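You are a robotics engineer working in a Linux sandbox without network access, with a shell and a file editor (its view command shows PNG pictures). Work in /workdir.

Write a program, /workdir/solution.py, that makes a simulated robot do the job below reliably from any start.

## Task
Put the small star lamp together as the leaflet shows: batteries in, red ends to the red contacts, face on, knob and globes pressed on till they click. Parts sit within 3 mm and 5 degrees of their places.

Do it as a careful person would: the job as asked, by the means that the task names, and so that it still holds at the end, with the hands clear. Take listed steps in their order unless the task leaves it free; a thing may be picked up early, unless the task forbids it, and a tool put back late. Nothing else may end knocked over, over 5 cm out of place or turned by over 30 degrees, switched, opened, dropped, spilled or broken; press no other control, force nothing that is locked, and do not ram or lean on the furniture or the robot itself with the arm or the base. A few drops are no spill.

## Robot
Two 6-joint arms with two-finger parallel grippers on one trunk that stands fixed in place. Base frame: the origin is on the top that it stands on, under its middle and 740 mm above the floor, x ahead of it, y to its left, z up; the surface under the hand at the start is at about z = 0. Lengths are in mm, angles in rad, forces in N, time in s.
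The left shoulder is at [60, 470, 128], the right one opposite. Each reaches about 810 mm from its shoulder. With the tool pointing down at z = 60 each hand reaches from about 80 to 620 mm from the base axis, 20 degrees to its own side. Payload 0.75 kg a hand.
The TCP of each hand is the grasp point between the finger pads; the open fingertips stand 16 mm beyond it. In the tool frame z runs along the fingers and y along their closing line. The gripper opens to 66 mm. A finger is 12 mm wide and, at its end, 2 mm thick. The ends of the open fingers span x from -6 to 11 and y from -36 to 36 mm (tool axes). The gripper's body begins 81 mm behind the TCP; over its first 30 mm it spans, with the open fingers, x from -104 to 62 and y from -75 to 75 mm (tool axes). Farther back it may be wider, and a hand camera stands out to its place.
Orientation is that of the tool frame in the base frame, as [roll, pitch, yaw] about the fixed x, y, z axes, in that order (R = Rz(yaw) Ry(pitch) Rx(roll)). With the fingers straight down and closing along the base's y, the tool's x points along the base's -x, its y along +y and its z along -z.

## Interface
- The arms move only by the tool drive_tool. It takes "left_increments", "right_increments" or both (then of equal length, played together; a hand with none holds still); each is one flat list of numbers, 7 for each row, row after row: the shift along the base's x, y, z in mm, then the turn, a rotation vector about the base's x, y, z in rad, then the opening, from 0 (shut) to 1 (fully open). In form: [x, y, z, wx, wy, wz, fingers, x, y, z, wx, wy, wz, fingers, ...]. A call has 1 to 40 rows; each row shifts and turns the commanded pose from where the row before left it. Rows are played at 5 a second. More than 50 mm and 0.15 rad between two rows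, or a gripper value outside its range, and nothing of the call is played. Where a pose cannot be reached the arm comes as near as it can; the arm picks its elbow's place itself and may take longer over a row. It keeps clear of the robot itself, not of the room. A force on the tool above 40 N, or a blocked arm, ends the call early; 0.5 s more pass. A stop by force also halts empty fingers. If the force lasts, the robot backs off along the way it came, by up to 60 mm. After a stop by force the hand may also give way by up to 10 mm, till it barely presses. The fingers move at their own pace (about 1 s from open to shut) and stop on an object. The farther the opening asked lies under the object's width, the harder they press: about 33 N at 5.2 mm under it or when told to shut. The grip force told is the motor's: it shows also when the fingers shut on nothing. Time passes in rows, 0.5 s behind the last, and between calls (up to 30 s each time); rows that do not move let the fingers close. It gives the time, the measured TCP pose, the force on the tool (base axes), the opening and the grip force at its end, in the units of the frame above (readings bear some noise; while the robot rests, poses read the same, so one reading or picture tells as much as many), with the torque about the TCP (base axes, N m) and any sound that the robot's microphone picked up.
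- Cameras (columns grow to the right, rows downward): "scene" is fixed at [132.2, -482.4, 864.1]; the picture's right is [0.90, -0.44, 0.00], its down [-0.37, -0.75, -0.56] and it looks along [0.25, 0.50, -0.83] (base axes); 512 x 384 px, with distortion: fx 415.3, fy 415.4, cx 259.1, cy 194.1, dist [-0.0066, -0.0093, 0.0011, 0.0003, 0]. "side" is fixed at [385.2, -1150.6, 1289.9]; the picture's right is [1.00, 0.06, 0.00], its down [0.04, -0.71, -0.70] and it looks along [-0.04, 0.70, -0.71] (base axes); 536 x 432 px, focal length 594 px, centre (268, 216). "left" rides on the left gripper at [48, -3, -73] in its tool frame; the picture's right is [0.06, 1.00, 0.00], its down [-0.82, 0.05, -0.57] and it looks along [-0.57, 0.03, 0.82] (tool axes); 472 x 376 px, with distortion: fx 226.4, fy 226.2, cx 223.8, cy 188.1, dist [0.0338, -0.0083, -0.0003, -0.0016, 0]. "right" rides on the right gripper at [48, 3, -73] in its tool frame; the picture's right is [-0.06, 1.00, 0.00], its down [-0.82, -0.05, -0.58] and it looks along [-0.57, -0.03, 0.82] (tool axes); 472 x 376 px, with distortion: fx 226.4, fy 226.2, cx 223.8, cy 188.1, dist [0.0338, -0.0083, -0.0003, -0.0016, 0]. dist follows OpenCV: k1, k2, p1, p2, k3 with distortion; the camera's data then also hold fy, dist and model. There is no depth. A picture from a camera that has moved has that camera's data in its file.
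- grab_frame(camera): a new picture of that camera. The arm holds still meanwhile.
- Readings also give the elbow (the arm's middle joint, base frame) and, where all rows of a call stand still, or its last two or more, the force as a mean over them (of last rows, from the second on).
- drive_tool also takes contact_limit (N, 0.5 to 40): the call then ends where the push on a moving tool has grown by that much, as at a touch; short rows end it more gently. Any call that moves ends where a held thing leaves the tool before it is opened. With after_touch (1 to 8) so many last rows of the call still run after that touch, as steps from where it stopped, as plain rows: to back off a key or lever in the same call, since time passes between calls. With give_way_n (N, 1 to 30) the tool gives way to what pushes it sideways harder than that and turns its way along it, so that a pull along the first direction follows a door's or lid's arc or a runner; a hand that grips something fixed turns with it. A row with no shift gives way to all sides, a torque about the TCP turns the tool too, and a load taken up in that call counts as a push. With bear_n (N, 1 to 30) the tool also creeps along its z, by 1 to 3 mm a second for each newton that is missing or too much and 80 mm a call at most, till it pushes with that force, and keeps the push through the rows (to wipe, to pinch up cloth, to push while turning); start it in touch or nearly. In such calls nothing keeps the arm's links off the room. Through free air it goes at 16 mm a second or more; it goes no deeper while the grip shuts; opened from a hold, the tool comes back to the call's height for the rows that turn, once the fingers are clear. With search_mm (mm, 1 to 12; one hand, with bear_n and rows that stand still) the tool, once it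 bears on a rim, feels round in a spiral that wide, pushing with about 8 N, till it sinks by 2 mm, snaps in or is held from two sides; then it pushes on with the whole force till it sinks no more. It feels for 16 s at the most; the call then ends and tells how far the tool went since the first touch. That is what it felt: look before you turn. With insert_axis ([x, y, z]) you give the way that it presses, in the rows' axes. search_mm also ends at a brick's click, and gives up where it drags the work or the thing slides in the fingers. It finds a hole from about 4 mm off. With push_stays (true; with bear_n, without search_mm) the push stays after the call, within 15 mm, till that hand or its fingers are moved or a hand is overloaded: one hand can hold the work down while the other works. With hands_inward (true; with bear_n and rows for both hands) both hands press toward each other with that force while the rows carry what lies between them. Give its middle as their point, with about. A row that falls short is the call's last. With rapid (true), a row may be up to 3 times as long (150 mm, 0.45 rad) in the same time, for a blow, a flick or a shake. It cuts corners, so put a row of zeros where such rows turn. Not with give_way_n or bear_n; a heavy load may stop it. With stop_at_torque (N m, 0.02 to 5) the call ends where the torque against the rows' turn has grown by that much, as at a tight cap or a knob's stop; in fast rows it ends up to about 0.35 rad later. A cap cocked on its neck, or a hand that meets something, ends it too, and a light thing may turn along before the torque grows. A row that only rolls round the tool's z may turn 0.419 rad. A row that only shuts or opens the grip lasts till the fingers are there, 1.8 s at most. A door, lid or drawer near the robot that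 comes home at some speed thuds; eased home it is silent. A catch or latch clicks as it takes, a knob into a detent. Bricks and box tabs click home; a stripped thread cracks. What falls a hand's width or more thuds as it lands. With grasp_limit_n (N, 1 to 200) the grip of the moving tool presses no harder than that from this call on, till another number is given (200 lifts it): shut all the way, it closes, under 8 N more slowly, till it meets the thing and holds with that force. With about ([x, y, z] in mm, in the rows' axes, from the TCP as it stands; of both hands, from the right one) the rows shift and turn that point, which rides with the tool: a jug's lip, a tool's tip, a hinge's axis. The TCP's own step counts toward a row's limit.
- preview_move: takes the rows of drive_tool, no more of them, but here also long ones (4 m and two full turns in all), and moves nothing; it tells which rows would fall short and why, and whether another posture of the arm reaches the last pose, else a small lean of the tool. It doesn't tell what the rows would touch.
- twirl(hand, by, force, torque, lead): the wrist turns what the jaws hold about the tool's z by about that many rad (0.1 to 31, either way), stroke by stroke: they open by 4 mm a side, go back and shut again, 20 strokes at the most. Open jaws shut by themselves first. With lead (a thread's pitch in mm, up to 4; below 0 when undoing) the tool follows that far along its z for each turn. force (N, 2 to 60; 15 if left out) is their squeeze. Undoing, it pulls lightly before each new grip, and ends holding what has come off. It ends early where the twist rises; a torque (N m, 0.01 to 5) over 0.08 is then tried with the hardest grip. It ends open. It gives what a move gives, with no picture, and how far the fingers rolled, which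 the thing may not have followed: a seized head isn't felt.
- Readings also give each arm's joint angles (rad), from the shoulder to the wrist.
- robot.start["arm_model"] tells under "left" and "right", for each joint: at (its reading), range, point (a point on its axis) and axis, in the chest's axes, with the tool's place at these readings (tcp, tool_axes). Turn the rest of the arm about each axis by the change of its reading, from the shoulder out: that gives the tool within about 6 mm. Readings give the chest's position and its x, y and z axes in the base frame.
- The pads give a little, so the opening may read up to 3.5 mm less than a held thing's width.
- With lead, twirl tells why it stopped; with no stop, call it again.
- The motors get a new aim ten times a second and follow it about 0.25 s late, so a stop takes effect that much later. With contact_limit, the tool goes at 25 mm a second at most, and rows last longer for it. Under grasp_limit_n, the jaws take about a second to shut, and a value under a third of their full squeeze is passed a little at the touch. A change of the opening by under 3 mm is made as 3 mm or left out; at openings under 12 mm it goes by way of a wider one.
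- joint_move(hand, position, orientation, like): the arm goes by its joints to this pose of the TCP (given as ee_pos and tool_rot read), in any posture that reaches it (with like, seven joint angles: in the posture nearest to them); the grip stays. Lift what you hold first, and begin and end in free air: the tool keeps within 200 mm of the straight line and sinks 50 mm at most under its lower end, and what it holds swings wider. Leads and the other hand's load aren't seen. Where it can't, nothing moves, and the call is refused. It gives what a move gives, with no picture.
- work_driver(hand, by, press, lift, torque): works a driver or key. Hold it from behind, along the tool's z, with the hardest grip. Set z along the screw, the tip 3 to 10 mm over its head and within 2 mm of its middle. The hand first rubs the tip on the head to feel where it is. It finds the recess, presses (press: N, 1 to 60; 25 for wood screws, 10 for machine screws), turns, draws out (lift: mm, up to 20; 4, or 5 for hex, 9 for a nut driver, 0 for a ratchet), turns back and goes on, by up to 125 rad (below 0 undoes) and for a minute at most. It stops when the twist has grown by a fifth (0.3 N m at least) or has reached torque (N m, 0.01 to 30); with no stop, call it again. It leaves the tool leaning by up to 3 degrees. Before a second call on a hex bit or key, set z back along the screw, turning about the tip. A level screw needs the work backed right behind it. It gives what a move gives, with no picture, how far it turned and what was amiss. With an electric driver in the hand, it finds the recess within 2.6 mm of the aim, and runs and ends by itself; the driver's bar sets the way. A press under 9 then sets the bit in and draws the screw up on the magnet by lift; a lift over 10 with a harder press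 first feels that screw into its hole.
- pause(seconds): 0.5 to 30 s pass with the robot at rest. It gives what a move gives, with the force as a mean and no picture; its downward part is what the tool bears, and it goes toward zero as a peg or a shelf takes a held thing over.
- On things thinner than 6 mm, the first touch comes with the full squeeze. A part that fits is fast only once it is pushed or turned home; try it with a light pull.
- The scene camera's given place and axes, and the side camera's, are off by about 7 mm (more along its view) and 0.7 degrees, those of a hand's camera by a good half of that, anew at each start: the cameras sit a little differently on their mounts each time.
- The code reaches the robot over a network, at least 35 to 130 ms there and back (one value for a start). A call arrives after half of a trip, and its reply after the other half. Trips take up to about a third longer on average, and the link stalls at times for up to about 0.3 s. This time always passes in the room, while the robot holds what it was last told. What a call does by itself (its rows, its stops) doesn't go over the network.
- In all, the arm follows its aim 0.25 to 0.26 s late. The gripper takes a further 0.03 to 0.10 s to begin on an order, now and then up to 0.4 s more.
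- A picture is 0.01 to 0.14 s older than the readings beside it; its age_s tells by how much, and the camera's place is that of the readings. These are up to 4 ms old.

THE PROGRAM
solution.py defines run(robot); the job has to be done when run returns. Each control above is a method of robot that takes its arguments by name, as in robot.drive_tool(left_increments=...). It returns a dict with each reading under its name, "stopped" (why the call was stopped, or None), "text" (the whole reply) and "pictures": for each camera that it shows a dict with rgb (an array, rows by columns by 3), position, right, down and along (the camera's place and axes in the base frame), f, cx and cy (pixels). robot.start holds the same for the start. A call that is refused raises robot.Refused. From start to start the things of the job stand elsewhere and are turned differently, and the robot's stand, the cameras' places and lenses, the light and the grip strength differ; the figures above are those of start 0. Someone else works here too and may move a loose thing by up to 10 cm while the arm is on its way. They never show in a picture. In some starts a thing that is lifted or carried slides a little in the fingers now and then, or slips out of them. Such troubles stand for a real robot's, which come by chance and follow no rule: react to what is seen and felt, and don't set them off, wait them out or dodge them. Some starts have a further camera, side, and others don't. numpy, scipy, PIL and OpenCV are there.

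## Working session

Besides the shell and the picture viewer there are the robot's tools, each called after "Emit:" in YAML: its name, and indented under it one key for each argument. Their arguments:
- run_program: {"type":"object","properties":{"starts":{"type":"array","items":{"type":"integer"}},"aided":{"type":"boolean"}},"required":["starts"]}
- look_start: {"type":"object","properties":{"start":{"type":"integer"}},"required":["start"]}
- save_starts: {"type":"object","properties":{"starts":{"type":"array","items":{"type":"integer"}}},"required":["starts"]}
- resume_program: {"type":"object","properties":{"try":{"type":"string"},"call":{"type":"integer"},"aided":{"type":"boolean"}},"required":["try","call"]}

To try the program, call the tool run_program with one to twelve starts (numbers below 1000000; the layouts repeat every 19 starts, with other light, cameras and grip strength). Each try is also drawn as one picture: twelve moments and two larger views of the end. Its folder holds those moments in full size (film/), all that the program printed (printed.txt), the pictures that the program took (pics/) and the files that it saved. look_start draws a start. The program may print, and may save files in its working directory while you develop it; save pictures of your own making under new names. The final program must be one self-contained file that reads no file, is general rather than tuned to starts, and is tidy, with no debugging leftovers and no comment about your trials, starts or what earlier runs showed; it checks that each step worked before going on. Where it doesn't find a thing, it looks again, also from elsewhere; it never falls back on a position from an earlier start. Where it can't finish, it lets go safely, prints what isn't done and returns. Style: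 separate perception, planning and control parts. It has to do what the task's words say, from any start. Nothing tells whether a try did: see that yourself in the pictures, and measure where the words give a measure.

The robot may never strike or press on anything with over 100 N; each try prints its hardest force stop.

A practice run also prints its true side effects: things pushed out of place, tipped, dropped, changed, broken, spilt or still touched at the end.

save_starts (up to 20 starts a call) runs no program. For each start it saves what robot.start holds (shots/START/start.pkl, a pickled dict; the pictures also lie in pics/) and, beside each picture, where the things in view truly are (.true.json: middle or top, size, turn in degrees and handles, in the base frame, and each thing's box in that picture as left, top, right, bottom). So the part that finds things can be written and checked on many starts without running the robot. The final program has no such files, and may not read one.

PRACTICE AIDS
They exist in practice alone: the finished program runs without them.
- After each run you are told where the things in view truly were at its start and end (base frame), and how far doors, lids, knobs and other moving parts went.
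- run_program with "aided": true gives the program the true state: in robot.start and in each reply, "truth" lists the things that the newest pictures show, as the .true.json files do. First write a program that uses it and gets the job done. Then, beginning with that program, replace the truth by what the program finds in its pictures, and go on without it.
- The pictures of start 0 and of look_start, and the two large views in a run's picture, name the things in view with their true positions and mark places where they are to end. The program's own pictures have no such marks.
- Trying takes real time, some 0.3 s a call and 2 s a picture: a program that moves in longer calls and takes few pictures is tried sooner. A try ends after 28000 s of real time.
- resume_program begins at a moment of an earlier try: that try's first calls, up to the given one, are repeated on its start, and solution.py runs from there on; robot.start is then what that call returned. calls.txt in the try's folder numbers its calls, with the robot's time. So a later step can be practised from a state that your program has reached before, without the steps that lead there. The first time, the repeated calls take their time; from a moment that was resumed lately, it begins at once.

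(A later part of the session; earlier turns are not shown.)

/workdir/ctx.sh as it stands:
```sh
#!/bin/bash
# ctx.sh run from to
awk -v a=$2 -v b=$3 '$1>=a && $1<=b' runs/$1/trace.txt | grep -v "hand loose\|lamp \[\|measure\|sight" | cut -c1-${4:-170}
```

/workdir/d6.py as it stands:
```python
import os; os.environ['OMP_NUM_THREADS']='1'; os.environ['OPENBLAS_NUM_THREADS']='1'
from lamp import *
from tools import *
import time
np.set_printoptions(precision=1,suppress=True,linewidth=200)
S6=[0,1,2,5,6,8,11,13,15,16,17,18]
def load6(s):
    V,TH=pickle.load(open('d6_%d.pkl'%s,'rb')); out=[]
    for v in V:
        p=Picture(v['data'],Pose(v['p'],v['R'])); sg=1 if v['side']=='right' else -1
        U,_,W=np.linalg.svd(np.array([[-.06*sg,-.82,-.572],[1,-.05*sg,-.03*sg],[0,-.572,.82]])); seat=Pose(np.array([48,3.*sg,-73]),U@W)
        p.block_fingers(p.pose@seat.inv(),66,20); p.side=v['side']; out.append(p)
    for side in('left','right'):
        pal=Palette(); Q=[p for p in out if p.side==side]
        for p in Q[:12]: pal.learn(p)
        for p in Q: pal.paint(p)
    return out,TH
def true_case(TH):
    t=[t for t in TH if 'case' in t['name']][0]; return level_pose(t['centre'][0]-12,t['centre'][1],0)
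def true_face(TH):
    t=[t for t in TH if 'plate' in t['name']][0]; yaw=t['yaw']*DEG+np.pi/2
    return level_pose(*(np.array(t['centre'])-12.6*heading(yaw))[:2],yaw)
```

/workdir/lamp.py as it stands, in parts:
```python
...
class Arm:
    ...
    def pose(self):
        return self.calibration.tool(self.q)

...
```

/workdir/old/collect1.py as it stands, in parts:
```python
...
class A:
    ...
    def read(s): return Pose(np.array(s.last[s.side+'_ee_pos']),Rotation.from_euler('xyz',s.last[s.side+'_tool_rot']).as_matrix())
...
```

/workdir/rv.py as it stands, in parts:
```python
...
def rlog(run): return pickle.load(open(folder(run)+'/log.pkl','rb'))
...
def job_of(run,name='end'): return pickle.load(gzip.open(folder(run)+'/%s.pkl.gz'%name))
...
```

View /workdir/v/a.png

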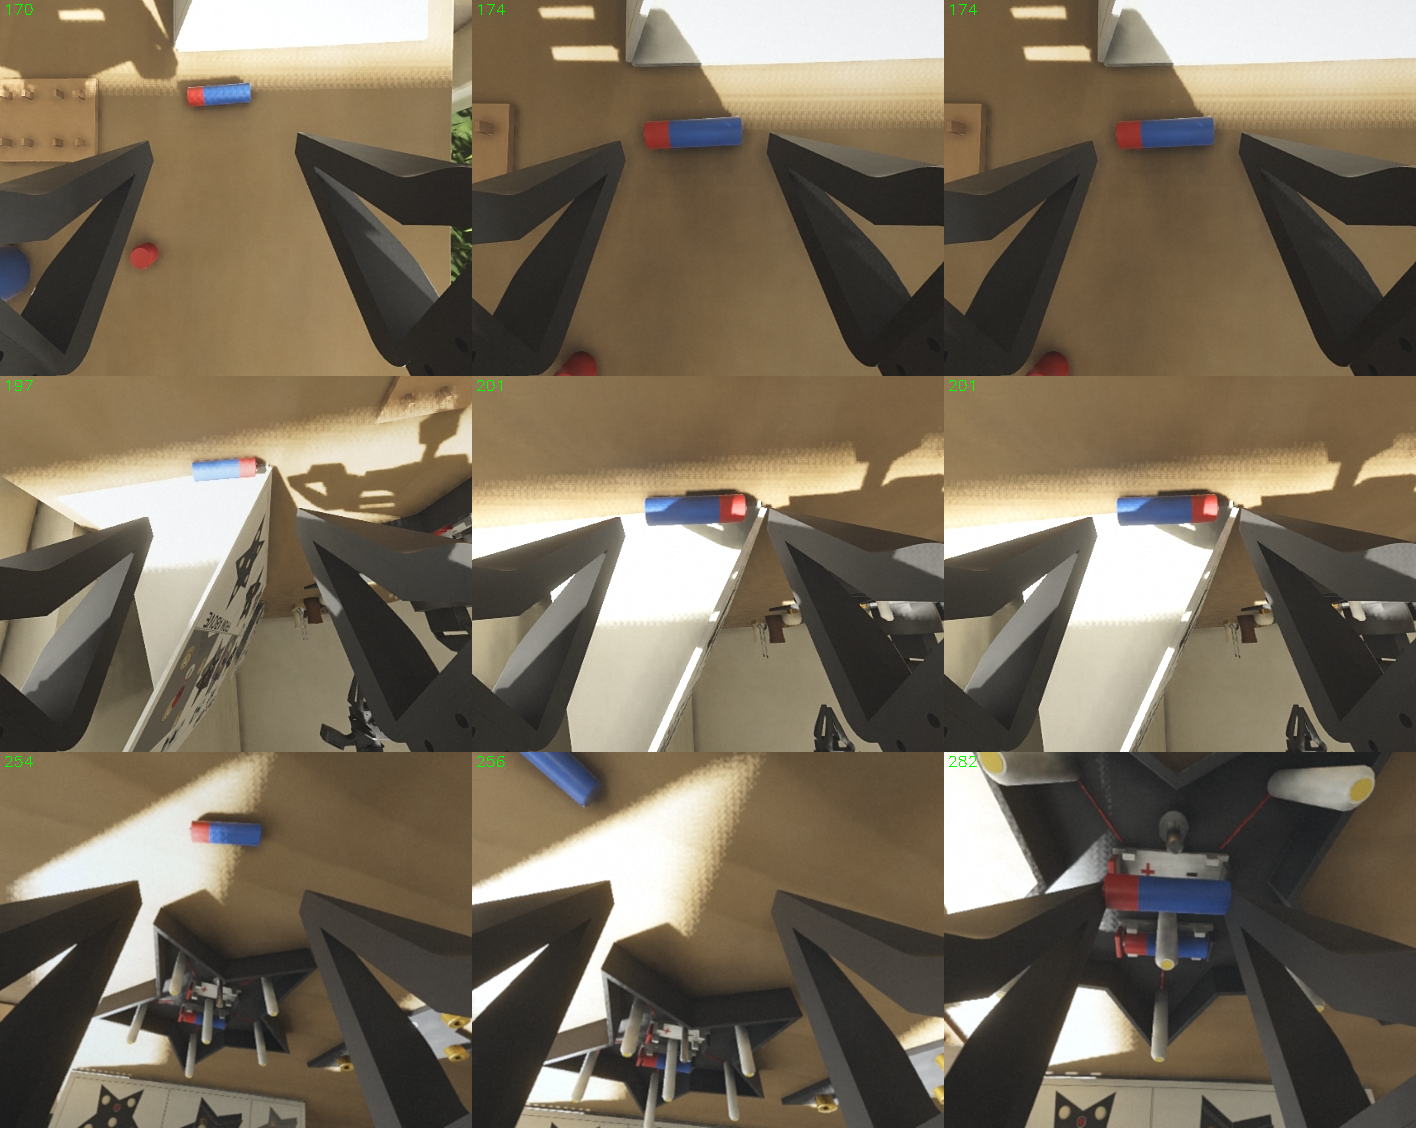

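```bash
cd /workdir; cat > u1.py <<'E'
import sys
from rv import *
np.set_printoptions(precision=1,suppress=True,linewidth=200)
run=sys.argv[1]; a,b=int(sys.argv[2]),int(sys.argv[3])
job=job_of(run)
for n,name,kw,r in rlog(run)['log']:
    if a<=n<=b:
        s='left' if 'left_increments' in kw or kw.get('camera')=='left' else 'right'
        arm=[x for x in job.arms if x.side==s][0]; arm.reply=r
        inc=np.array(kw.get(s+'_increments',[0]*7)).reshape(-1,7)
        print(n,name[:5],s[0],len(inc),inc[:,:3].sum(0),'g%.2f'%inc[-1,6],'| t%.1f'%r['time_s'],arm.pose.p,'F',arm.force,'w',arm.width,r[s+'_gripper_force'],r.get('heard') or '',(r.get('stopped') or '')[:60])
E
python3 u1.py 019_start36 280 296; python3 u1.py 019_start36 150 162; python3 u1.py 019_start36 174 184; python3 u1.py 019_start36 244 256; ls runs/019_start36 runs/019_start36/film
```

```text
150 drive l 4 [ 0.6  0.3 -4.3] g0.00 | t318.5 [327.3  67.   38.8] F [ 0.4 -1.4  5.5] w 48.6 33.3  
151 drive l 4 [-0.7  0.1 -2. ] g0.00 | t319.9 [327.2  67.1  38.8] F [ 1.1 -1.  10.1] w 48.6 33.4  
152 drive l 4 [-3.4 -1.9 -1.7] g0.00 | t321.3 [327.2  67.1  38.9] F [-0.7  1.9 11.7] w 48.6 32.7  
153 drive l 3 [0. 0. 0.] g0.91 | t322.7 [328.   66.9  38.7] F [ 1.   0.7 10.8] w 59.1 0.1  
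154 drive l 4 [ 2.9 -3.9 46.8] g0.91 | t324.1 [325.8  67.2  63.6] F [ 0.5  0.8 -2.9] w 59.8 0.1  
244 drive r 12 [-129.6  234.6 -169.1] g0.00 | t463.6 [133.7  30.4  66.2] F [-1.4 -7.  -0.8] w 48.6 32.8  
runs/019_start36:
__pycache__
calls.txt
end.pkl.gz
film
film.png
lamp.py
log.pkl
pics
printed.txt
solution.py
survey1.pkl.gz
survey10.pkl.gz
survey2.pkl.gz
survey3.pkl.gz
survey4.pkl.gz
survey5.pkl.gz
survey6.pkl.gz
survey7.pkl.gz
survey8.pkl.gz
survey9.pkl.gz
trace.txt

runs/019_start36/film:
00_0s.png
01_23s.png
02_77s.png
03_105s.png
04_140s.png
05_183s.png
06_283s.png
07_351s.png
08_438s.png
09_548s.png
10_763s.png
11_892s.pngTraceback (most recent call last):
  File "/workdir/u1.py", line 11, in <module>
    print(n,name[:5],s[0],len(inc),inc[:,:3].sum(0),'g%.2f'%inc[-1,6],'| t%.1f'%r['time_s'],arm.pose.p,'F',arm.force,'w',arm.width,r[s+'_gripper_force'],r.get('heard') or '',(r.get('stopped') or '')[:60])
                                                                                ~^^^^^^^^^^
KeyError: 'time_s'
Traceback (most recent call last):
  File "/workdir/u1.py", line 11, in <module>
    print(n,name[:5],s[0],len(inc),inc[:,:3].sum(0),'g%.2f'%inc[-1,6],'| t%.1f'%r['time_s'],arm.pose.p,'F',arm.force,'w',arm.width,r[s+'_gripper_force'],r.get('heard') or '',(r.get('stopped') or '')[:60])
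                                                                                ~^^^^^^^^^^
KeyError: 'time_s'
Traceback (most recent call last):
  File "/workdir/u1.py", line 11, in <module>
    print(n,name[:5],s[0],len(inc),inc[:,:3].sum(0),'g%.2f'%inc[-1,6],'| t%.1f'%r['time_s'],arm.pose.p,'F',arm.force,'w',arm.width,r[s+'_gripper_force'],r.get('heard') or '',(r.get('stopped') or '')[:60])
                                                                                ~^^^^^^^^^^
KeyError: 'time_s'
Traceback (most recent call last):
  File "/workdir/u1.py", line 11, in <module>
    print(n,name[:5],s[0],len(inc),inc[:,:3].sum(0),'g%.2f'%inc[-1,6],'| t%.1f'%r['time_s'],arm.pose.p,'F',arm.force,'w',arm.width,r[s+'_gripper_force'],r.get('heard') or '',(r.get('stopped') or '')[:60])
                                                                                ~^^^^^^^^^^
KeyError: 'time_s'
```

```bash
cd /workdir; cat src/b_shapes.py | sed -n 1,140p
```

```text
# ======================================================================
# Perception: the shapes of the things, each in its own frame
# ======================================================================

POSTS = np.vstack([np.zeros(3), 76 * heading(np.arange(5) * 72 * DEG)])
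POST_RADIUS, POST_TOP = 4.75, 58.4
CASE_STAR, CASE_TOP, CASE_WALL = (127.7, 61.75), 30.0, 3.45
HOLDERS = np.array([[-21.0, 0, 17], [21.0, 0, 17]])      # a seated battery's middle; it lies along y
SPINDLE, SPINDLE_TOP = np.array([-43.0, 0, 0]), 45.5
FACE_STAR, FACE_TOP = (132.0, 64.6), 8.3
COLLAR_RADIUS, COLLAR_BORE, COLLAR_TOP = 11.2, 5.55, 20.2
RING_RADIUS, RING_BORE = 11.7, 4.0
BATTERY_RADIUS, BATTERY_HALF, BATTERY_BAND = 7.0, 25.0, 12.0    # along x; red from the band to +x
KNOB_RADIUS, KNOB_HALF = 9.0, 7.0
BALL_RADIUS, CAP_RADIUS, CAP_END = 13.9, 9.0, 20.2      # origin in the ball, the cap toward -z
KNOB_SEAT, GLOBE_SEAT = 45.3, 71.2                      # heights of their origins on the lamp
CARD_HALF = np.array([42.0, 35, 4])                     # the batteries' card: half length, half width, top
CARD_PEGS = np.array([[x, y, 9.0] for x in (-32, -13, 13, 32) for y in (-20, 20)])
GLOBE_TILT = 77 * DEG                                   # of a globe that lies on the table

# One open finger in the tool frame: the tip's two corners and the roots of its two long edges.
FINGER = np.array([[8.74, 33.14, 16.88], [-1.19, 32.71, 15.85], [-25.1, 39.4, -50], [19.0, 56.3, -35]])
FULL_OPENING = 66.0


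def joined(*edges):
    """Edges are pairs of points and tangents."""
    return tuple(np.concatenate(part) for part in zip(*edges))


def kept(edges, keep):
    return edges[0][keep], edges[1][keep]


def segments(starts, ends, count):
    along = np.linspace(0.06, 0.94, count)[:, None]
    starts, ends = np.atleast_2d(starts), np.atleast_2d(ends)
    return (starts[:, None] + (ends - starts)[:, None] * along).reshape(-1, 3), \
        np.repeat(unit(ends - starts), count, 0)


def circles(centres, radius, count):
    angles = np.arange(count) * 2 * np.pi / count
    centres = np.atleast_2d(centres)
    return (centres[:, None] + radius * heading(angles)).reshape(-1, 3), \
        np.tile(heading(angles + np.pi / 2), (len(centres), 1))


def facing(eye, edges):
    """How squarely the upright face under a counter-clockwise edge looks at the eye."""
    return np.sum(np.cross(edges[1], Z) * unit(eye - edges[0]), -1)


def flanks(eye, feet, radius, low, high, count):
    """The two outline edges of upright cylinders."""
    feet = np.atleast_2d(feet)
    sight = eye - feet
    swing = np.arccos(np.minimum(radius / np.hypot(sight[:, 0], sight[:, 1]), 1))
    feet = np.vstack([(feet + radius * heading(bearing(sight) + side * swing))[swing > 1.15]
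                      for side in (-1, 1)])
    return segments(feet + low * Z, feet + high * Z, count)


def star_corners(star):
    return heading(np.arange(10) * 36 * DEG) * np.tile(star, 5)[:, None]


def star_distance(points, star):
    """Distance beyond the nearest side of a five-pointed star; negative inside."""
    tip, notch = star_corners(star)[:2]
    folded = heading(np.abs(wrap(bearing(points), 72 * DEG))) * np.hypot(points[..., :1], points[..., 1:2])
    return (folded - tip) @ unit(np.cross(notch - tip, Z))


def wall_distance(points):
    """Level distance from the case's wall."""
    return np.abs(star_distance(points, CASE_STAR) + CASE_WALL / 2) - CASE_WALL / 2


def star_edges(star, z, count, inset=0.0):
    corners = star_corners(star) * (1 + inset / star_distance(np.zeros(3), star)) + z * Z
    return segments(corners, np.roll(corners, -1, 0), count)


def sight_lines(eye, points, length=110):
    return points[:, None] + unit(eye - points)[:, None] * np.arange(1.5, length, 2)[:, None]


def behind_rods(eye, points, feet, radius, top):
    """Which points an upright cylinder hides from the eye, other than their own."""
    lines = sight_lines(eye, points)
    inside = np.linalg.norm(lines[..., None, :2] - feet[:, :2], axis=-1) < radius + 1
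    own = np.linalg.norm(points[:, None, :2] - feet[:, :2], axis=-1) < radius + 1.2
    return (inside & (lines[..., 2:] < top) & ~own[:, None]).any((1, 2))


def post_edges(eye, feet, low):
    dots = circles(feet + POST_TOP * Z, 3.1, 6)
    return joined(flanks(eye, feet, POST_RADIUS, low, 54, int((54 - low) / 7) + 1),
                  kept(dots, unit(eye - dots[0])[:, 2] > 0.6))


def case_shape(eye):
    """The edges of the open case that show from the eye."""
    rim, foot = star_edges(CASE_STAR, CASE_TOP, 12), star_edges(CASE_STAR, 0, 12)
    edges = joined(kept(rim, facing(eye, rim) < 0), kept(foot, facing(eye, foot) > 0.08),
                   star_edges(CASE_STAR, CASE_TOP, 8, CASE_WALL), post_edges(eye, POSTS, 10), holder_shape(eye))
    lines = sight_lines(eye, edges[0])
    in_wall = (wall_distance(lines) < -0.2) & (lines[..., 2] < CASE_TOP)
    return kept(edges, ~in_wall.any(1) & ~behind_rods(eye, edges[0], POSTS, POST_RADIUS, POST_TOP))


def face_shape(eye):
    """The edges of the face plate's upper side; its frame is that of the plate lying on the table."""
    flat = joined(star_edges(FACE_STAR, FACE_TOP, 12), circles(SPINDLE + FACE_TOP * Z, RING_RADIUS, 12),
                  circles(SPINDLE + FACE_TOP * Z, RING_BORE, 6))
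    return joined(kept(flat, ~behind_rods(eye, flat[0], POSTS, COLLAR_RADIUS, COLLAR_TOP)),
                  circles(POSTS + COLLAR_TOP * Z, COLLAR_RADIUS, 12), circles(POSTS + COLLAR_TOP * Z, COLLAR_BORE, 8))


def lamp_shape(eye):
    """The edges of the case with its face on."""
    points, tangents = face_shape(eye - CASE_TOP * Z)
    return joined((points + CASE_TOP * Z, tangents), post_edges(eye, POSTS, CASE_TOP + COLLAR_TOP + 1))


def ring_shape(eye):
    """The white ring, which tells one point of the face from the other four."""
    return joined(circles(SPINDLE + FACE_TOP * Z, RING_RADIUS, 24), circles(SPINDLE + FACE_TOP * Z, RING_BORE, 8))


def holder_shape(eye):
    """The battery holders' sides, which tell one point of the case from the other four."""
    sides = np.array([[x + 10.25 * s, -13 * s, 10] for x in HOLDERS[:, 0] for s in (-1, 1)])
    edges = segments(sides, sides * [1, -1, 1], 5)
    return kept(edges, facing(eye, edges) < 0.03)
```

```bash
cd /workdir; sed -i "s/    if a<=n<=b:/    if a<=n<=b and 'time_s' in r and 'left_ee_pos' in r:/" u1.py; sed -i "s/inc=np.array(kw.get(s+'_increments',\[0\]\*7))/inc=np.array(kw.get(s+'_increments',[0.]*7))/" u1.py; python3 u1.py 019_start36 280 296; echo; python3 u1.py 019_start36 142 162; echo;  python3 u1.py 019_start36 174 184; echo; python3 u1.py 019_start36 244 256; python3 rv.py 019_start36 282 293 346 348 350 367
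```

```text
281 drive l 4 [ -1.   -3.9 -43.3] g0.00 | t515.7 [284.1  64.8  58.1] F [ 0.7 -0.8  1.8] w 49.0 33.6  
283 drive l 3 [  4.4   1.6 -13.2] g0.00 | t517.2 [283.4  65.9  41.8] F [-1.   1.8  1.1] w 49.0 33.3  
284 drive l 4 [ 2.8 -2.6 14.8] g0.00 | t518.6 [284.2  65.1  44.1] F [ 0.1 -1.3 -3. ] w 49.0 32.9  
285 drive l 4 [ 1.5 -0.3  1. ] g0.00 | t520.0 [285.8  64.1  45.8] F [ 1.2 -3.3 -2.6] w 49.0 33.4  
286 drive l 4 [ -0.9   2.5 -12.5] g0.00 | t521.4 [286.4  64.4  45.9] F [-0.9  1.3  0.2] w 49.0 33.0  
287 drive l 5 [-1.  -0.3 -6.6] g0.00 | t523.0 [286.9  63.1  44.4] F [-0.4  0.3  8.6] w 49.0 33.2  
288 drive l 4 [-0.8  1.6 -4.3] g0.00 | t524.4 [287.   63.1  43.9] F [-0.5  0.9 11.4] w 49.0 32.9  
289 drive l 4 [-0.8  1.6 -3.9] g0.00 | t525.8 [287.   63.   43.3] F [-0.1  0.3 14.1] w 49.0 32.8  
290 drive l 3 [0. 0. 0.] g0.91 | t526.7 [285.2  65.6  34.1] F [ 0.1  0.6 12.7] w 59.1 0.1  stopped in row 1 (left hand): the force on the tool passed i
291 drive l 4 [ 2.3 -3.5 46.2] g0.91 | t528.1 [286.6  63.4  73.8] F [-0.1  0.2 -3.4] w 59.8 0.0  
292 drive l 18 [143.2 107.8 140.7] g0.91 | t533.8 [433.4 160.3 218.3] F [-0.1  0.2 -3.5] w 59.8 0.1  
294 drive l 6 [-63.5 176.1  15.3] g0.91 | t535.8 [371.1 330.  243.5] F [ 5.4 -3.1  1.2] w 59.8 0.2  
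295 drive l 9 [204.8  33.7 -25.5] g0.91 | t538.1 [572.8 373.5 216.8] F [-8.2  1.3 -3. ] w 59.8 0.1  

142 drive l 6 [191.2  42.3  53.2] g0.00 | t309.7 [328.5  69.7 129.7] F [-3.6  6.4 -2.5] w 48.6 32.3  
143 drive l 5 [ -4.8  -0.6 -49.4] g0.00 | t311.3 [327.2  67.4  85.4] F [ 0.9 -0.7  1.9] w 48.6 32.9  
144 drive l 3 [ 1.9 -2.5  5.1] g0.00 | t312.5 [326.6  67.8  84.6] F [-3.7  7.1 -1.1] w 48.6 32.8  
146 drive l 4 [ -1.8   1.5 -35.3] g0.00 | t314.2 [327.6  66.3  55.3] F [ 1.2 -0.7  2. ] w 48.6 33.2  
148 drive l 3 [ -1.5   0.4 -13.4] g0.00 | t315.7 [326.1  66.4  42.1] F [ 0.7 -0.5  2.8] w 48.6 32.4  
149 drive l 4 [ 3.2  2.1 -0. ] g0.00 | t317.1 [326.1  66.9  40.8] F [-0.1  0.6  1.8] w 48.6 32.8  
150 drive l 4 [ 0.6  0.3 -4.3] g0.00 | t318.5 [327.3  67.   38.8] F [ 0.4 -1.4  5.5] w 48.6 33.3  
151 drive l 4 [-0.7  0.1 -2. ] g0.00 | t319.9 [327.2  67.1  38.8] F [ 1.1 -1.  10.1] w 48.6 33.4  
152 drive l 4 [-3.4 -1.9 -1.7] g0.00 | t321.3 [327.2  67.1  38.9] F [-0.7  1.9 11.7] w 48.6 32.7  
153 drive l 3 [0. 0. 0.] g0.91 | t322.7 [328.   66.9  38.7] F [ 1.   0.7 10.8] w 59.1 0.1  
154 drive l 4 [ 2.9 -3.9 46.8] g0.91 | t324.1 [325.8  67.2  63.6] F [ 0.5  0.8 -2.9] w 59.8 0.1  
156 drive l 3 [0. 0. 0.] g0.36 | t325.9 [326.4  66.6  64.6] F [ 1.5 -1.1 -2.6] w 23.8 0.1  
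157 drive l 3 [  0.4   7.1 -28. ] g0.36 | t327.1 [326.8  66.1  53.1] F [ 0.5 -1.4  1.8] w 23.8 0.1  
158 drive l 4 [ 1.3  0.2 12.9] g0.36 | t328.5 [326.8  68.2  53. ] F [ 4.  -7.1 -0.8] w 23.8 0.0  
159 drive l 4 [ -1.5   0.7 -18.3] g0.36 | t329.9 [326.3  67.6  46.7] F [ 0.8 -1.7  2.9] w 23.8 0.4  
160 drive l 4 [-3.4  2.2 -8.7] g0.36 | t331.2 [325.1  68.3  45.3] F [ 0.9 -1.3  7.2] w 23.8 0.2  
161 drive l 4 [-4.   2.7 -9.8] g0.36 | t332.6 [322.2  68.5  40.4] F [ 2.4 -3.8 10.6] w 23.8 0.2 snap 
162 drive l 3 [ 5.9 -3.9 14.8] g0.36 | t333.8 [322.3  69.8  40.5] F [-1.7  0.6  3.4] w 23.8 0.2  

175 drive r 3 [ -1.7   9.1 -14.3] g1.00 | t350.9 [ 572.5 -149.9   19.7] F [ 0.8 -0.2  1.6] w 65.8 0.0  
176 drive r 4 [ 5.  -3.1 17.7] g1.00 | t352.3 [ 571.9 -150.9   18.8] F [10.3  3.6 -1.9] w 65.8 0.1  
177 drive r 4 [  1.   -0.2 -12.8] g1.00 | t353.8 [ 572.2 -149.8   19.8] F [-8.9 -2.6  0.9] w 65.8 0.1  
178 drive r 4 [ 0.6 -1.2 -0.6] g1.00 | t355.2 [ 573.1 -150.    19.8] F [-5.3 -1.6  1. ] w 65.8 0.0  
179 drive r 4 [ 0.2 -1.  -0. ] g1.00 | t356.6 [ 573.1 -150.1   19.4] F [-8.4 -2.6  0.7] w 65.8 0.1  
180 drive r 4 [ 0.1 -0.9 -0. ] g1.00 | t357.9 [ 573.9 -151.1   18.7] F [-9.7 -3.1  0.9] w 65.8 0.1  
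181 drive r 4 [-1.1 -0.4 13.7] g1.00 | t359.3 [ 572.1 -153.2   18.5] F [ 3.9  1.8 -2.2] w 65.8 0.0  
182 drive r 4 [-0.8  5.3  0.8] g1.00 | t360.7 [ 574.2 -152.6   20.5] F [10.4  3.4 -2.1] w 65.8 0.1  
183 drive r 3 [0. 0. 0.] g0.00 | t362.7 [ 573.7 -152.6   20.1] F [10.6  3.7 -1.8] w 0.0 24.4  
184 drive r 3 [0. 0. 0.] g1.00 | t364.7 [ 573.  -152.5   20.9] F [ 4.6  1.5 -2. ] w 66.1 0.0  

244 drive r 12 [-129.6  234.6 -169.1] g0.00 | t463.6 [133.7  30.4  66.2] F [-1.4 -7.  -0.8] w 48.6 32.8  
246 drive r 4 [ -1.1  -3.9 -33.7] g0.00 | t465.2 [134.5  29.6  38.7] F [0.8 0.7 1.6] w 48.6 33.6  
247 drive r 5 [ -2.5   0.6 -12.5] g0.00 | t466.8 [131.7  29.6  25.7] F [ 0.4 -0.1  1.5] w 48.6 32.9  
248 drive r 3 [0. 0. 0.] g1.00 | t468.2 [131.6  29.3  24.7] F [ 0.3 -0.8  1.5] w 65.8 0.0  
249 drive r 5 [ 0.1  4.6 59.9] g1.00 | t469.8 [131.6  33.2  67.4] F [ 0.   0.6 -2.7] w 65.8 0.1  
250 drive r 19 [ 199.8 -467.5  157.5] g1.00 | t474.3 [ 329.7 -429.3  244. ] F [4.  1.4 1.9] w 65.8 0.0  
253 drive l 17 [-197.  -417.9 -124.9] g1.00 | t478.5 [133.6  28.3 115.3] F [-0.9  6.3 -0.9] w 66.1 0.1  
255 drive l 5 [ -8.4   2.7 -55.1] g1.00 | t480.6 [127.8  29.1  67.6] F [ 0.7 -1.1  2.1] w 66.1 0.0  
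```

View /workdir/v/a.png

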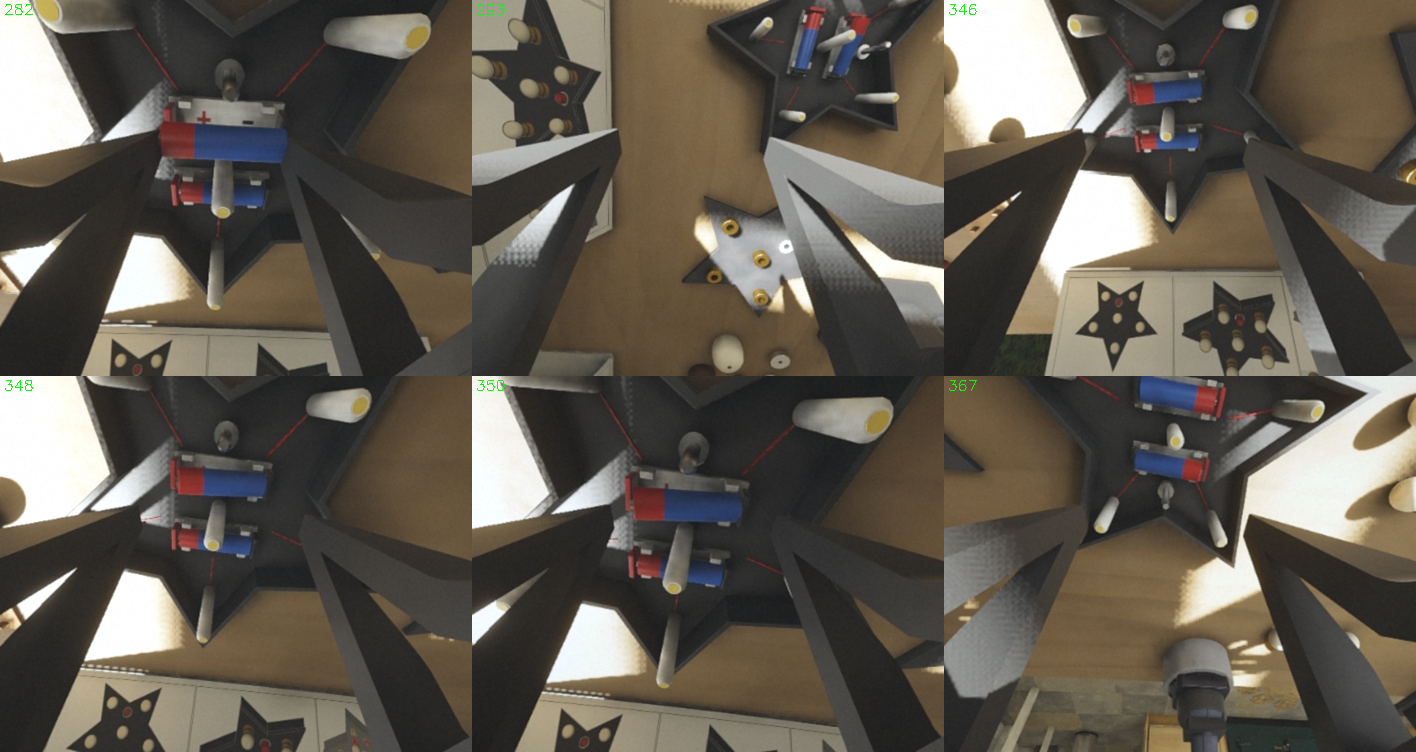

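```bash
cd /workdir; cat > u2.py <<'E'
import glob,re,sys
for f in sorted(glob.glob('runs/01[4-9]*/trace.txt')+glob.glob('runs/0[2-9]*/trace.txt')):
    if len(sys.argv)>1 and not any(a in f for a in sys.argv[1:]): continue
    L=open(f).read().split('\n'); on=False
    for l in L:
        if 'MOVE' in l or ' survey ' in l:
            if on: print(f[5:16],' | '.join(acc))
            on='MOVE b' in l and 'SEAT' in l; acc=[]; held=False
        elif on:
            if 'hand tight' in l: held=True; acc.append('held'+l.split('tight')[1].split(']')[0])
            elif held and any(k in l for k in('settle','press','>>','measure','snap')):
                t=l.split(None,1)[1]
                acc.append(t.split(']')[0].replace('settle','s').replace('! drive_tool None','')[:44] if 'measure' not in t else 'm'+t.split(')')[1])
E
python3 u2.py 017 018 019
```

```text
017_start1/ held [ 3.3  1.1 15.8 | s [-0.2  0.7 -1.  | s [ 1.3 -0.1  1.2 | m [ 1.  -3.2  0.3] | s [ 0.6  0.9 -0.9 |  snap  | press above 0.6 True
017_start1/ held [ 4.3  1.  15.7 | s [-0.   0.6 -1.2 | s [1.1 0.3 2.3 | m [-1.  -3.8  0.9] | s [-0.   0.6 -0.2 |  snap  | press above -0.1 True
017_start2/ held [ 3.8  0.9 14.8 | s [-0.4  0.1 -0.5 | s [0.  0.3 1.2 | m [ 0.7 -0.3 -0.2] | s [-0.6 -0.2  1.5 |  snap  | press above -0.6 True
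017_start2/ held [ 2.9 -1.1 16.4 | s [0.3 0.5 0.1 | s [0.2 0.3 1.4 | m [-0.3  0.4 -0.4] | s [-0.2 -0.1 -0.3 |  snap  | press above -0.5 True
017_start3/ held [ 6.2  0.1 20.8 | s [-0.2  0.3  0.3 | s [ 0.8 -0.3  1.1 | m [-0.7  1.5 -0.2] | s [ 0.2 -0.6 -0.2 |  snap  | press above -0.4 True
017_start3/ held [ 3.4 -1.  15.7 | s [-0.4 -0.1 -1.  | s [0.8 0.5 1.  | m [ 0.7  0.8 -0.4] | s [ 0.3  0.7 -1.1 |  snap  | press above 0.2 True
017_start5/ held [ 4.4  0.9 16.  | s [-0.1  0.6 -1.  | s [ 0.8 -0.3  1.2 | m [0.4 0.  0.7] | s [-0.2  0.1 -0.1 |  snap  | press above 0.3 True
017_start5/ held [ 3.3  0.6 16.9 | s [ 0.4  0.6 -0.2 | s [0.3 0.7 0.4 | m [0.1 0.2 0.1] | s [ 0.3 -0.2 -1.2 |  snap  | press above 0.5 True
017_start7/ held [ 3.5 -1.  15.4 | s [ 0.1 -0.6  0.3 | s [-0.6 -0.1  0.9 | m [-0.4  0.5 -0.3] | s [-0.7  0.2 -0.5 |  snap  | press above -0.5 True
017_start7/ held [ 1.7  1.1 17.8 | s [ 0.5  0.1 -0.9 | s [0.3 0.5 1.3 | m [ 0.7  0.8 -0. ] | s [ 0.7 -1.7  0.7 |  snap  | press above -0.6 True
017_start8/ held [ 4.  -0.9 14.9 | s [-0.5  0.  -0.4 | s [0.3 0.3 1.  | m [ 0.1  0.4 -0.9] | s [-0.4  0.1  0.5 |  snap  | press above 0.5 True
017_start8/ held [ 3.4  0.7 16.7 | s [ 0.8 -0.1 -0.2 | s [-0.2  0.1  2.7 | m [-0.6  1.1 -0.3] | s [-0.   0.2 -0.7 |  snap  | press above 0.3 True
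018_start23 held [ 3.4  1.1 15.9 | s [-0.8  0.  -0.1 | s [-0.9 -0.1  0.8 | m [-0.9  0.2 -0.1] | s [-0.1  0.4  0.3 |  snap  | press above -0.2 True
018_start23 held [ 1.7 -1.  13.8 | s [-0.2  0.4 -0.3 | s [0.8 1.7 2.4 | m [ 0.3  2.  -0.3] | s [ 0.3 -0.6  1.  |  snap  | press above 0.1 True
018_start25 held [ 4.1 -1.1 14.1 | s [0.2 0.4 0.5 | s [0.5 0.4 1.7 | m [ 0.3  0.8 -0. ] | s [0.1 0.4 0.9 |  snap  | press above -0.3 True
018_start25 held [ 4.3 -1.  15.8 | s [-0.4  0.  -0.3 | s [-0.4  0.2  0.  | m [0.2 0.4 0.2] | s [-0.5 -0.4 -0.4 |  snap  | press above -0.3 True
018_start28 held [ 1.6 -0.9 17.2 | s [ 0.4  0.3 -0.3 | s [0.5 0.3 0.9 | m [ 0.2  0.5 -0.2] | s [-0.5  0.5  0.6 |  snap  | press above 0.5 True
018_start28 held [ 4.9  1.  13.8 | s [ 0.3 -0.1  0.1 | s [0.3 0.  3.5 | m [1.  0.7 0.1] | s [-0.1  0.2 -1.2 |  snap  | press above -0.4 True
018_start29 held [ 3.4 -0.4 17.2 | s [ 0.4 -0.1  0.3 | s [-0.6 -0.1  0.7 | m [-0.2 -0.4 -0. ] | s [-0.2 -0.  -1.1 |  snap  | press above -0.8 True
018_start29 held [ 4.1  1.3 17.  | s [0.6 0.1 0.7 | s [-0.5  1.   1.4 | m [-0.2  0.6  0.2] | s [0.1 0.1 0.7 |  snap  | press above 0.1 True
018_start30 held [ 3.7  1.2 14.8 | s [-0.4  0.4  0.4 | s [0.1 0.3 1.9 | m [ 0.9 -0.7 -0.1] | s [-0.4 -0.4 -0.4 |  snap  | press above -0.8 True
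018_start30 held [ 4.   1.1 16.5 | s [-0.5  0.2 -0.7 | s [-0.9  0.5  0.8 | m [-0.5  0.1 -0.4] | s [ 0.7 -0.1 -0.9 |  snap  | press above -0.6 True
018_start31 held [ 3.4  1.  16.  | s [ 0.6 -0.4  1.3 | s [-0.8 -0.   0.3 | m [-0.5  1.1 -0.5] | s [ 0.2 -0.2  0.2 |  snap  | press above -0.5 True
018_start31 held [ 3.1 -1.  15.6 | s [ 0.1 -0.4  1.1 | s [0.3 0.2 1.1 | m [-0.1 -0.6 -0.5] | s [-0.5  0.  -0.8 |  snap  | press above -0.3 True
018_start32 held [ 2.7 -1.1 15.8 | s [-0.1 -0.6  0.3 | s [-0.1  0.3  0.8 | m [-0.5 -0.7 -0.6] | s [ 0.2 -0.5 -0.1 |  snap  | press above -0.4 True
018_start32 held [ 3.6 -1.  13.2 | s [ 0.  -0.5 -0.3 | s [-0.   0.3  4.  | m [ 0.1  0.5 -0.3] | s [0.2 0.2 1.2 |  snap  | press above 0.1 True
019_start33 held [ 3.9  1.  17.8 | s [ 0.2  0.6 -0.1 | s [0.1 0.7 0.5 | m [ 0.3  0.6 -0.6] | s [-0.3  0.5  1.5 |  snap  | press above -0.5 True
019_start33 held [ 4.1 -0.9 16.8 | s [ 0.5 -0.1 -0.3 | s [0.8 0.7 0.6 | m [ 0.8  0.5 -0.2] | s [-0.   0.7 -0.6 |  snap  | press above -0.0 True
019_start34 held [ 2.9 -0.6 16.5 | s [ 0.3 -0.4  0.8 | s [-0.   0.1  0.2 | m [ 0.5  1.5 -0.5] | s [ 0.2  0.1 -0.5 |  snap  | press above 1.0 True
019_start34 held [ 2.4 -1.1 13.8 | s [-0.6  0.1  0.1 | s [0.6 0.4 2.4 | m [ 0.1  1.5 -0. ] | s [0.1 0.5 0.9 |  snap  | press above -0.3 True
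019_start35 held [ 4.3  1.  14.5 | s [ 0.2 -0.1  0.8 | s [1.8 0.1 1.6 | m [ 0.2 -2.6  0.3] | s [ 0.1  0.2 -1.4 |  snap  | press above 0.4 True
019_start35 held [ 3.3  1.  15.5 | s [ 0.3 -0.5  0.2 | s [0.1 0.5 1.  | m [ 0.4 -0.1  0.1] | s [-0.5  0.2 -1.  |  snap  | press above 0.9 True
019_start36 held [ 3.4  0.8 14.  | s [-0.6 -0.4 -1.2 | s [ 0.5 -0.1  2.3 | m [ 0.8 -0.6  0.1] | s [-0.   0.2 -0.4 |  snap  | press above -0.0 True
019_start36 
019_start36 held [ 4.2  0.9 16.9 | s [ 0.4 -0.6  1.  | s [ 1.  -2.   3.9 | m: the force on the tool passed its limit at 40 N (the readings are from after the stop | m: the force on the tool passed its limit at 40 N (the readings are from after the stop
019_start37 held [ 2.  -0.9 15.2 | s [-0.6 -0.5  0.5 | s [-0.1  1.2  1.4 | m [-0.   2.1 -0.5] | s [ 0.6 -0.4 -0.1 |  snap  | press above 0.5 True
019_start37 held [ 4.3  0.8 16.7 | s [ 0.4 -0.3 -0.6 | s [ 0.2 -0.6  1.2 | m [-0.3 -0.8 -0.4] | s [-0.7 -0.1  0.3 |  snap  | press above 0.8 True
019_start38 held [ 3.9  1.  14.9 | s [-0.2  0.1 -1.1 | s [1.2 0.2 2.3 | m [ 0.8 -0.6 -0.7] | s [-0.3 -0.2  1.3 |  snap  | press above 0.4 True
019_start38 held [ 5.4  0.9 16.4 | s [-0.3 -0.1 -0.  | s [-0.4  0.4  1.3 | m [ 0.  -0.2 -0.4] | s [ 0.3 -0.3  1.4 |  snap  | press above 0.2 True
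019_start40 held [ 2.8  0.8 16.2 | s [-0.2 -0.4 -0.6 | s [-0.3  0.2  0.6 | m [-0.6 -0.3 -0.1] | s [-0.1 -0.6 -1.1 |  snap  | press above -0.5 True
019_start40 held [ 1.2 -0.9 18.6 | s [-0.6 -0.1  0.6 | s [-0.4  0.4  0.4 | m [-0.9  0.8 -0.4] | s [-1.1 -2.2 -0.6 |  snap  | press above -0.5 True
```

```bash
cd /workdir; ./ctx.sh 019_start34 570 645 220; python3 u1.py 019_start34 586 600; echo; ./ctx.sh 019_start35 255 300 260; echo; ./ctx.sh 019_start38 170 240 260
```

```text
572   settle [-0.   0.4  0.2] [ 0.1 -0.   0. ]
573   fingers 0 26.2
574   hand tight [ 2.8 -0.1 10.9] [-0.3 -0.1 -0.1] [ 0. -0.  0.] 0.50
587   settle [-0.2  0.  -1.3] [-0.2  0.1  0.2]
613 survey [344.9   6.9  54.5] 190 g(298,-238,13.9 L 0.43) g(345,4,52.1 L 0.40)
615 MOVE g(345,4,52.1 L 0.40) left -158/10 o42 c0.4 -> put [100.  210.   13.9] -164/7 c23.6
617   track g(345,4,52.1 L 0.20) [-0.1 -0.3 -0. ]
623   settle [-0.6  0.3 -0.2] [ 0.4  0.  -0.1]
624   fingers 0 25.8
625   hand tight [ 3.6  0.5 10.8] [-0.1  0.5  0.1] [-0. -0.  0.] 0.38
631   settle [0.3 0.7 0. ] [0.1 0.  0. ]
635 MOVE g(100,210,13.9 L 1.00) left -150/27 o42 c1.6 -> put [130.  150.   20.2] -29/49 c12.1
637   track g(109,216,13.9 L 0.50) [9.4 5.9 0. ]
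637 >> a globe doesn't lie as it did
644 survey [109.7 216.7  13.9] 60 g(298,-238,13.9 L 0.43) g(110,216,13.9 L 0.56)
586 drive r 4 [1.7 0.3 0.4] g0.00 | t896.4 [363.3  20.2  93.7] F [ 3.5  6.2 -0.7] w 26.2 23.7  
587 drive r 4 [  0.6   1.  -12.5] g0.00 | t897.8 [363.1  19.4  92.3] F [-5.1 -9.1 -1.6] w 26.2 23.8  
588 drive r 6 [-0.6 -1.1  4.5] g0.00 | t899.6 [362.7  18.4  86.2] F [ 6.3 10.4  0.8] w 26.2 24.0  
589 drive r 4 [ -4.1  -1.9 -12.9] g0.00 | t901.0 [360.1  17.5  84.1] F [3.2 4.  1.9] w 26.2 23.6  
590 drive r 4 [ -4.9  -2.5 -14.5] g0.00 | t902.4 [357.5  16.1  83. ] F [-0.4 -3.7  4.3] w 26.2 23.8  
591 drive r 4 [-3.2 -1.7 -8.9] g0.00 | t903.8 [357.9  15.9  81.8] F [1.9 0.3 8.9] w 26.2 24.6  
592 drive r 4 [-3.2 -1.8 -8.8] g0.00 | t905.2 [357.9  15.9  81.7] F [ 3.9  2.6 14.7] w 26.2 24.1  
593 drive r 4 [-3.3 -1.9 -8.7] g0.00 | t906.6 [357.9  16.1  81.6] F [ 3.5  0.8 19. ] w 26.2 24.2  
594 drive r 4 [-3.4 -2.1 -8.6] g0.00 | t908.0 [358.   16.   81.5] F [ 4.5  1.3 22.7] w 26.2 24.1  
595 drive r 4 [-3.4 -2.2 -8.5] g0.00 | t909.5 [344.9   6.9  54.5] F [ 5.4  4.7 24.6] w 21.1 23.9  stopped in row 4 (right hand): the force on the tool passed 
596 drive r 3 [0. 0. 0.] g0.67 | t911.1 [344.6   6.3  54.6] F [-2.7 -4.9 -0.9] w 44.2 0.0  
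597 drive r 4 [ 0.6  0.8 34.4] g0.67 | t912.5 [344.6   6.6  76.1] F [ 0.6  0.5 -2.5] w 44.2 0.1  
598 drive r 8 [ 86.6 -62.8 138.8] g0.67 | t915.2 [433.9 -47.7 216.7] F [ 2.7  3.3 -0.5] w 44.2 0.2  
600 drive r 11 [-73.4   1.7  -8. ] g0.67 | t918.2 [362.5 -47.7 211.1] F [ 6.2 10.   3.2] w 44.2 0.1  

255   press above 0.7 True
259 MOVE g(122,-122,13.9 L 0.64) left -150/42 o42 c2.6 -> put [100.  120.   20.2] 150/35 c12.1
261   track g(122,-123,13.9 L 0.44) [-0.2 -0.4  0. ]
270   settle [-0.   0.6  0.4] [-0.1  0.1  0.2]
271   fingers 0 26.2
272   hand tight [ 3.  -0.1 10.8] [-0.2 -0.1  0.3] [ 0. -0. -0.] 0.94
273   route left 3
275 >> the left arm was stopped: out of reach
283   settle [-0.3  1.4 -0.6] [0.4 0.1 0.8]
293 survey [ 122.8 -122.4   13.9] 60 g(37,-148,13.9 L 0.61) g(544,-100,13.9 L 0.52) g(328,-129,13.9 L 0.51) g(328,-49,13.9 L 0.38) g(248,-65,13.9 L 0.32) g(122,-120,13.9 L 0.66)
295 MOVE g(37,-148,13.9 L 0.61) right 154/42 o42 c3.4 -> put [ 40.  150.   20.2] -56/36 c19.5
297   track g(36,-148,13.9 L 0.48) [-1.1  0.1  0. ]

174   settle [ 0.3 -0.3  1.4] [-0.   0.1 -0.3]
177   ! drive_tool None snap 
178   press above 0.2 True
182 MOVE f(341,248,-1.0 0.68) left -38/9 o40 c0.1 -> SEAT [308.3 -28.7  30. ] -74/10 c0.3
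186   track f(340,248,0.0 0.61) [-0.4 -0.4  1. ]
192   settle [-0.1  0.7 -0.3] [ 0.   0.1 -0.1]
193   fingers 0 22.6
194   hand tight [ 6.1  0.3 27. ] [0.2 0.3 0. ] [-0.5  0.1  0.1] 0.73
211 survey [341.9 249.3  74.3] 190 g(348,-264,13.9 L 0.61) g(263,-293,13.9 L 0.60) g(576,-242,13.9 L 0.58) g(123,-219,13.9 L 0.53) g(290,-191,13.9 L 0.41) g(370,-181,13.9 L 0.39) k(523,-250,7.0 0.33) f(340,248,-0.8 0.62)
213 MOVE f(340,248,-0.8 0.62) left -38/10 o40 c0.1 -> SEAT [308.5 -29.8  30. ] -74/10 c0.3
217   track f(340,248,0.0 0.65) [ 0.1 -0.1  0.8]
223   settle [ 0.4 -0.  -0.5] [ 0.2 -0.2 -0.2]
224   fingers 0 22.6
225   hand tight [ 6.3 -0.  27.1] [-0.5 -0.   0.2] [ 0.1 -0.2  0.1] 0.61
236   settle [-0.3 -0.3 -0. ] [-0.  -0.1 -0.3]
```

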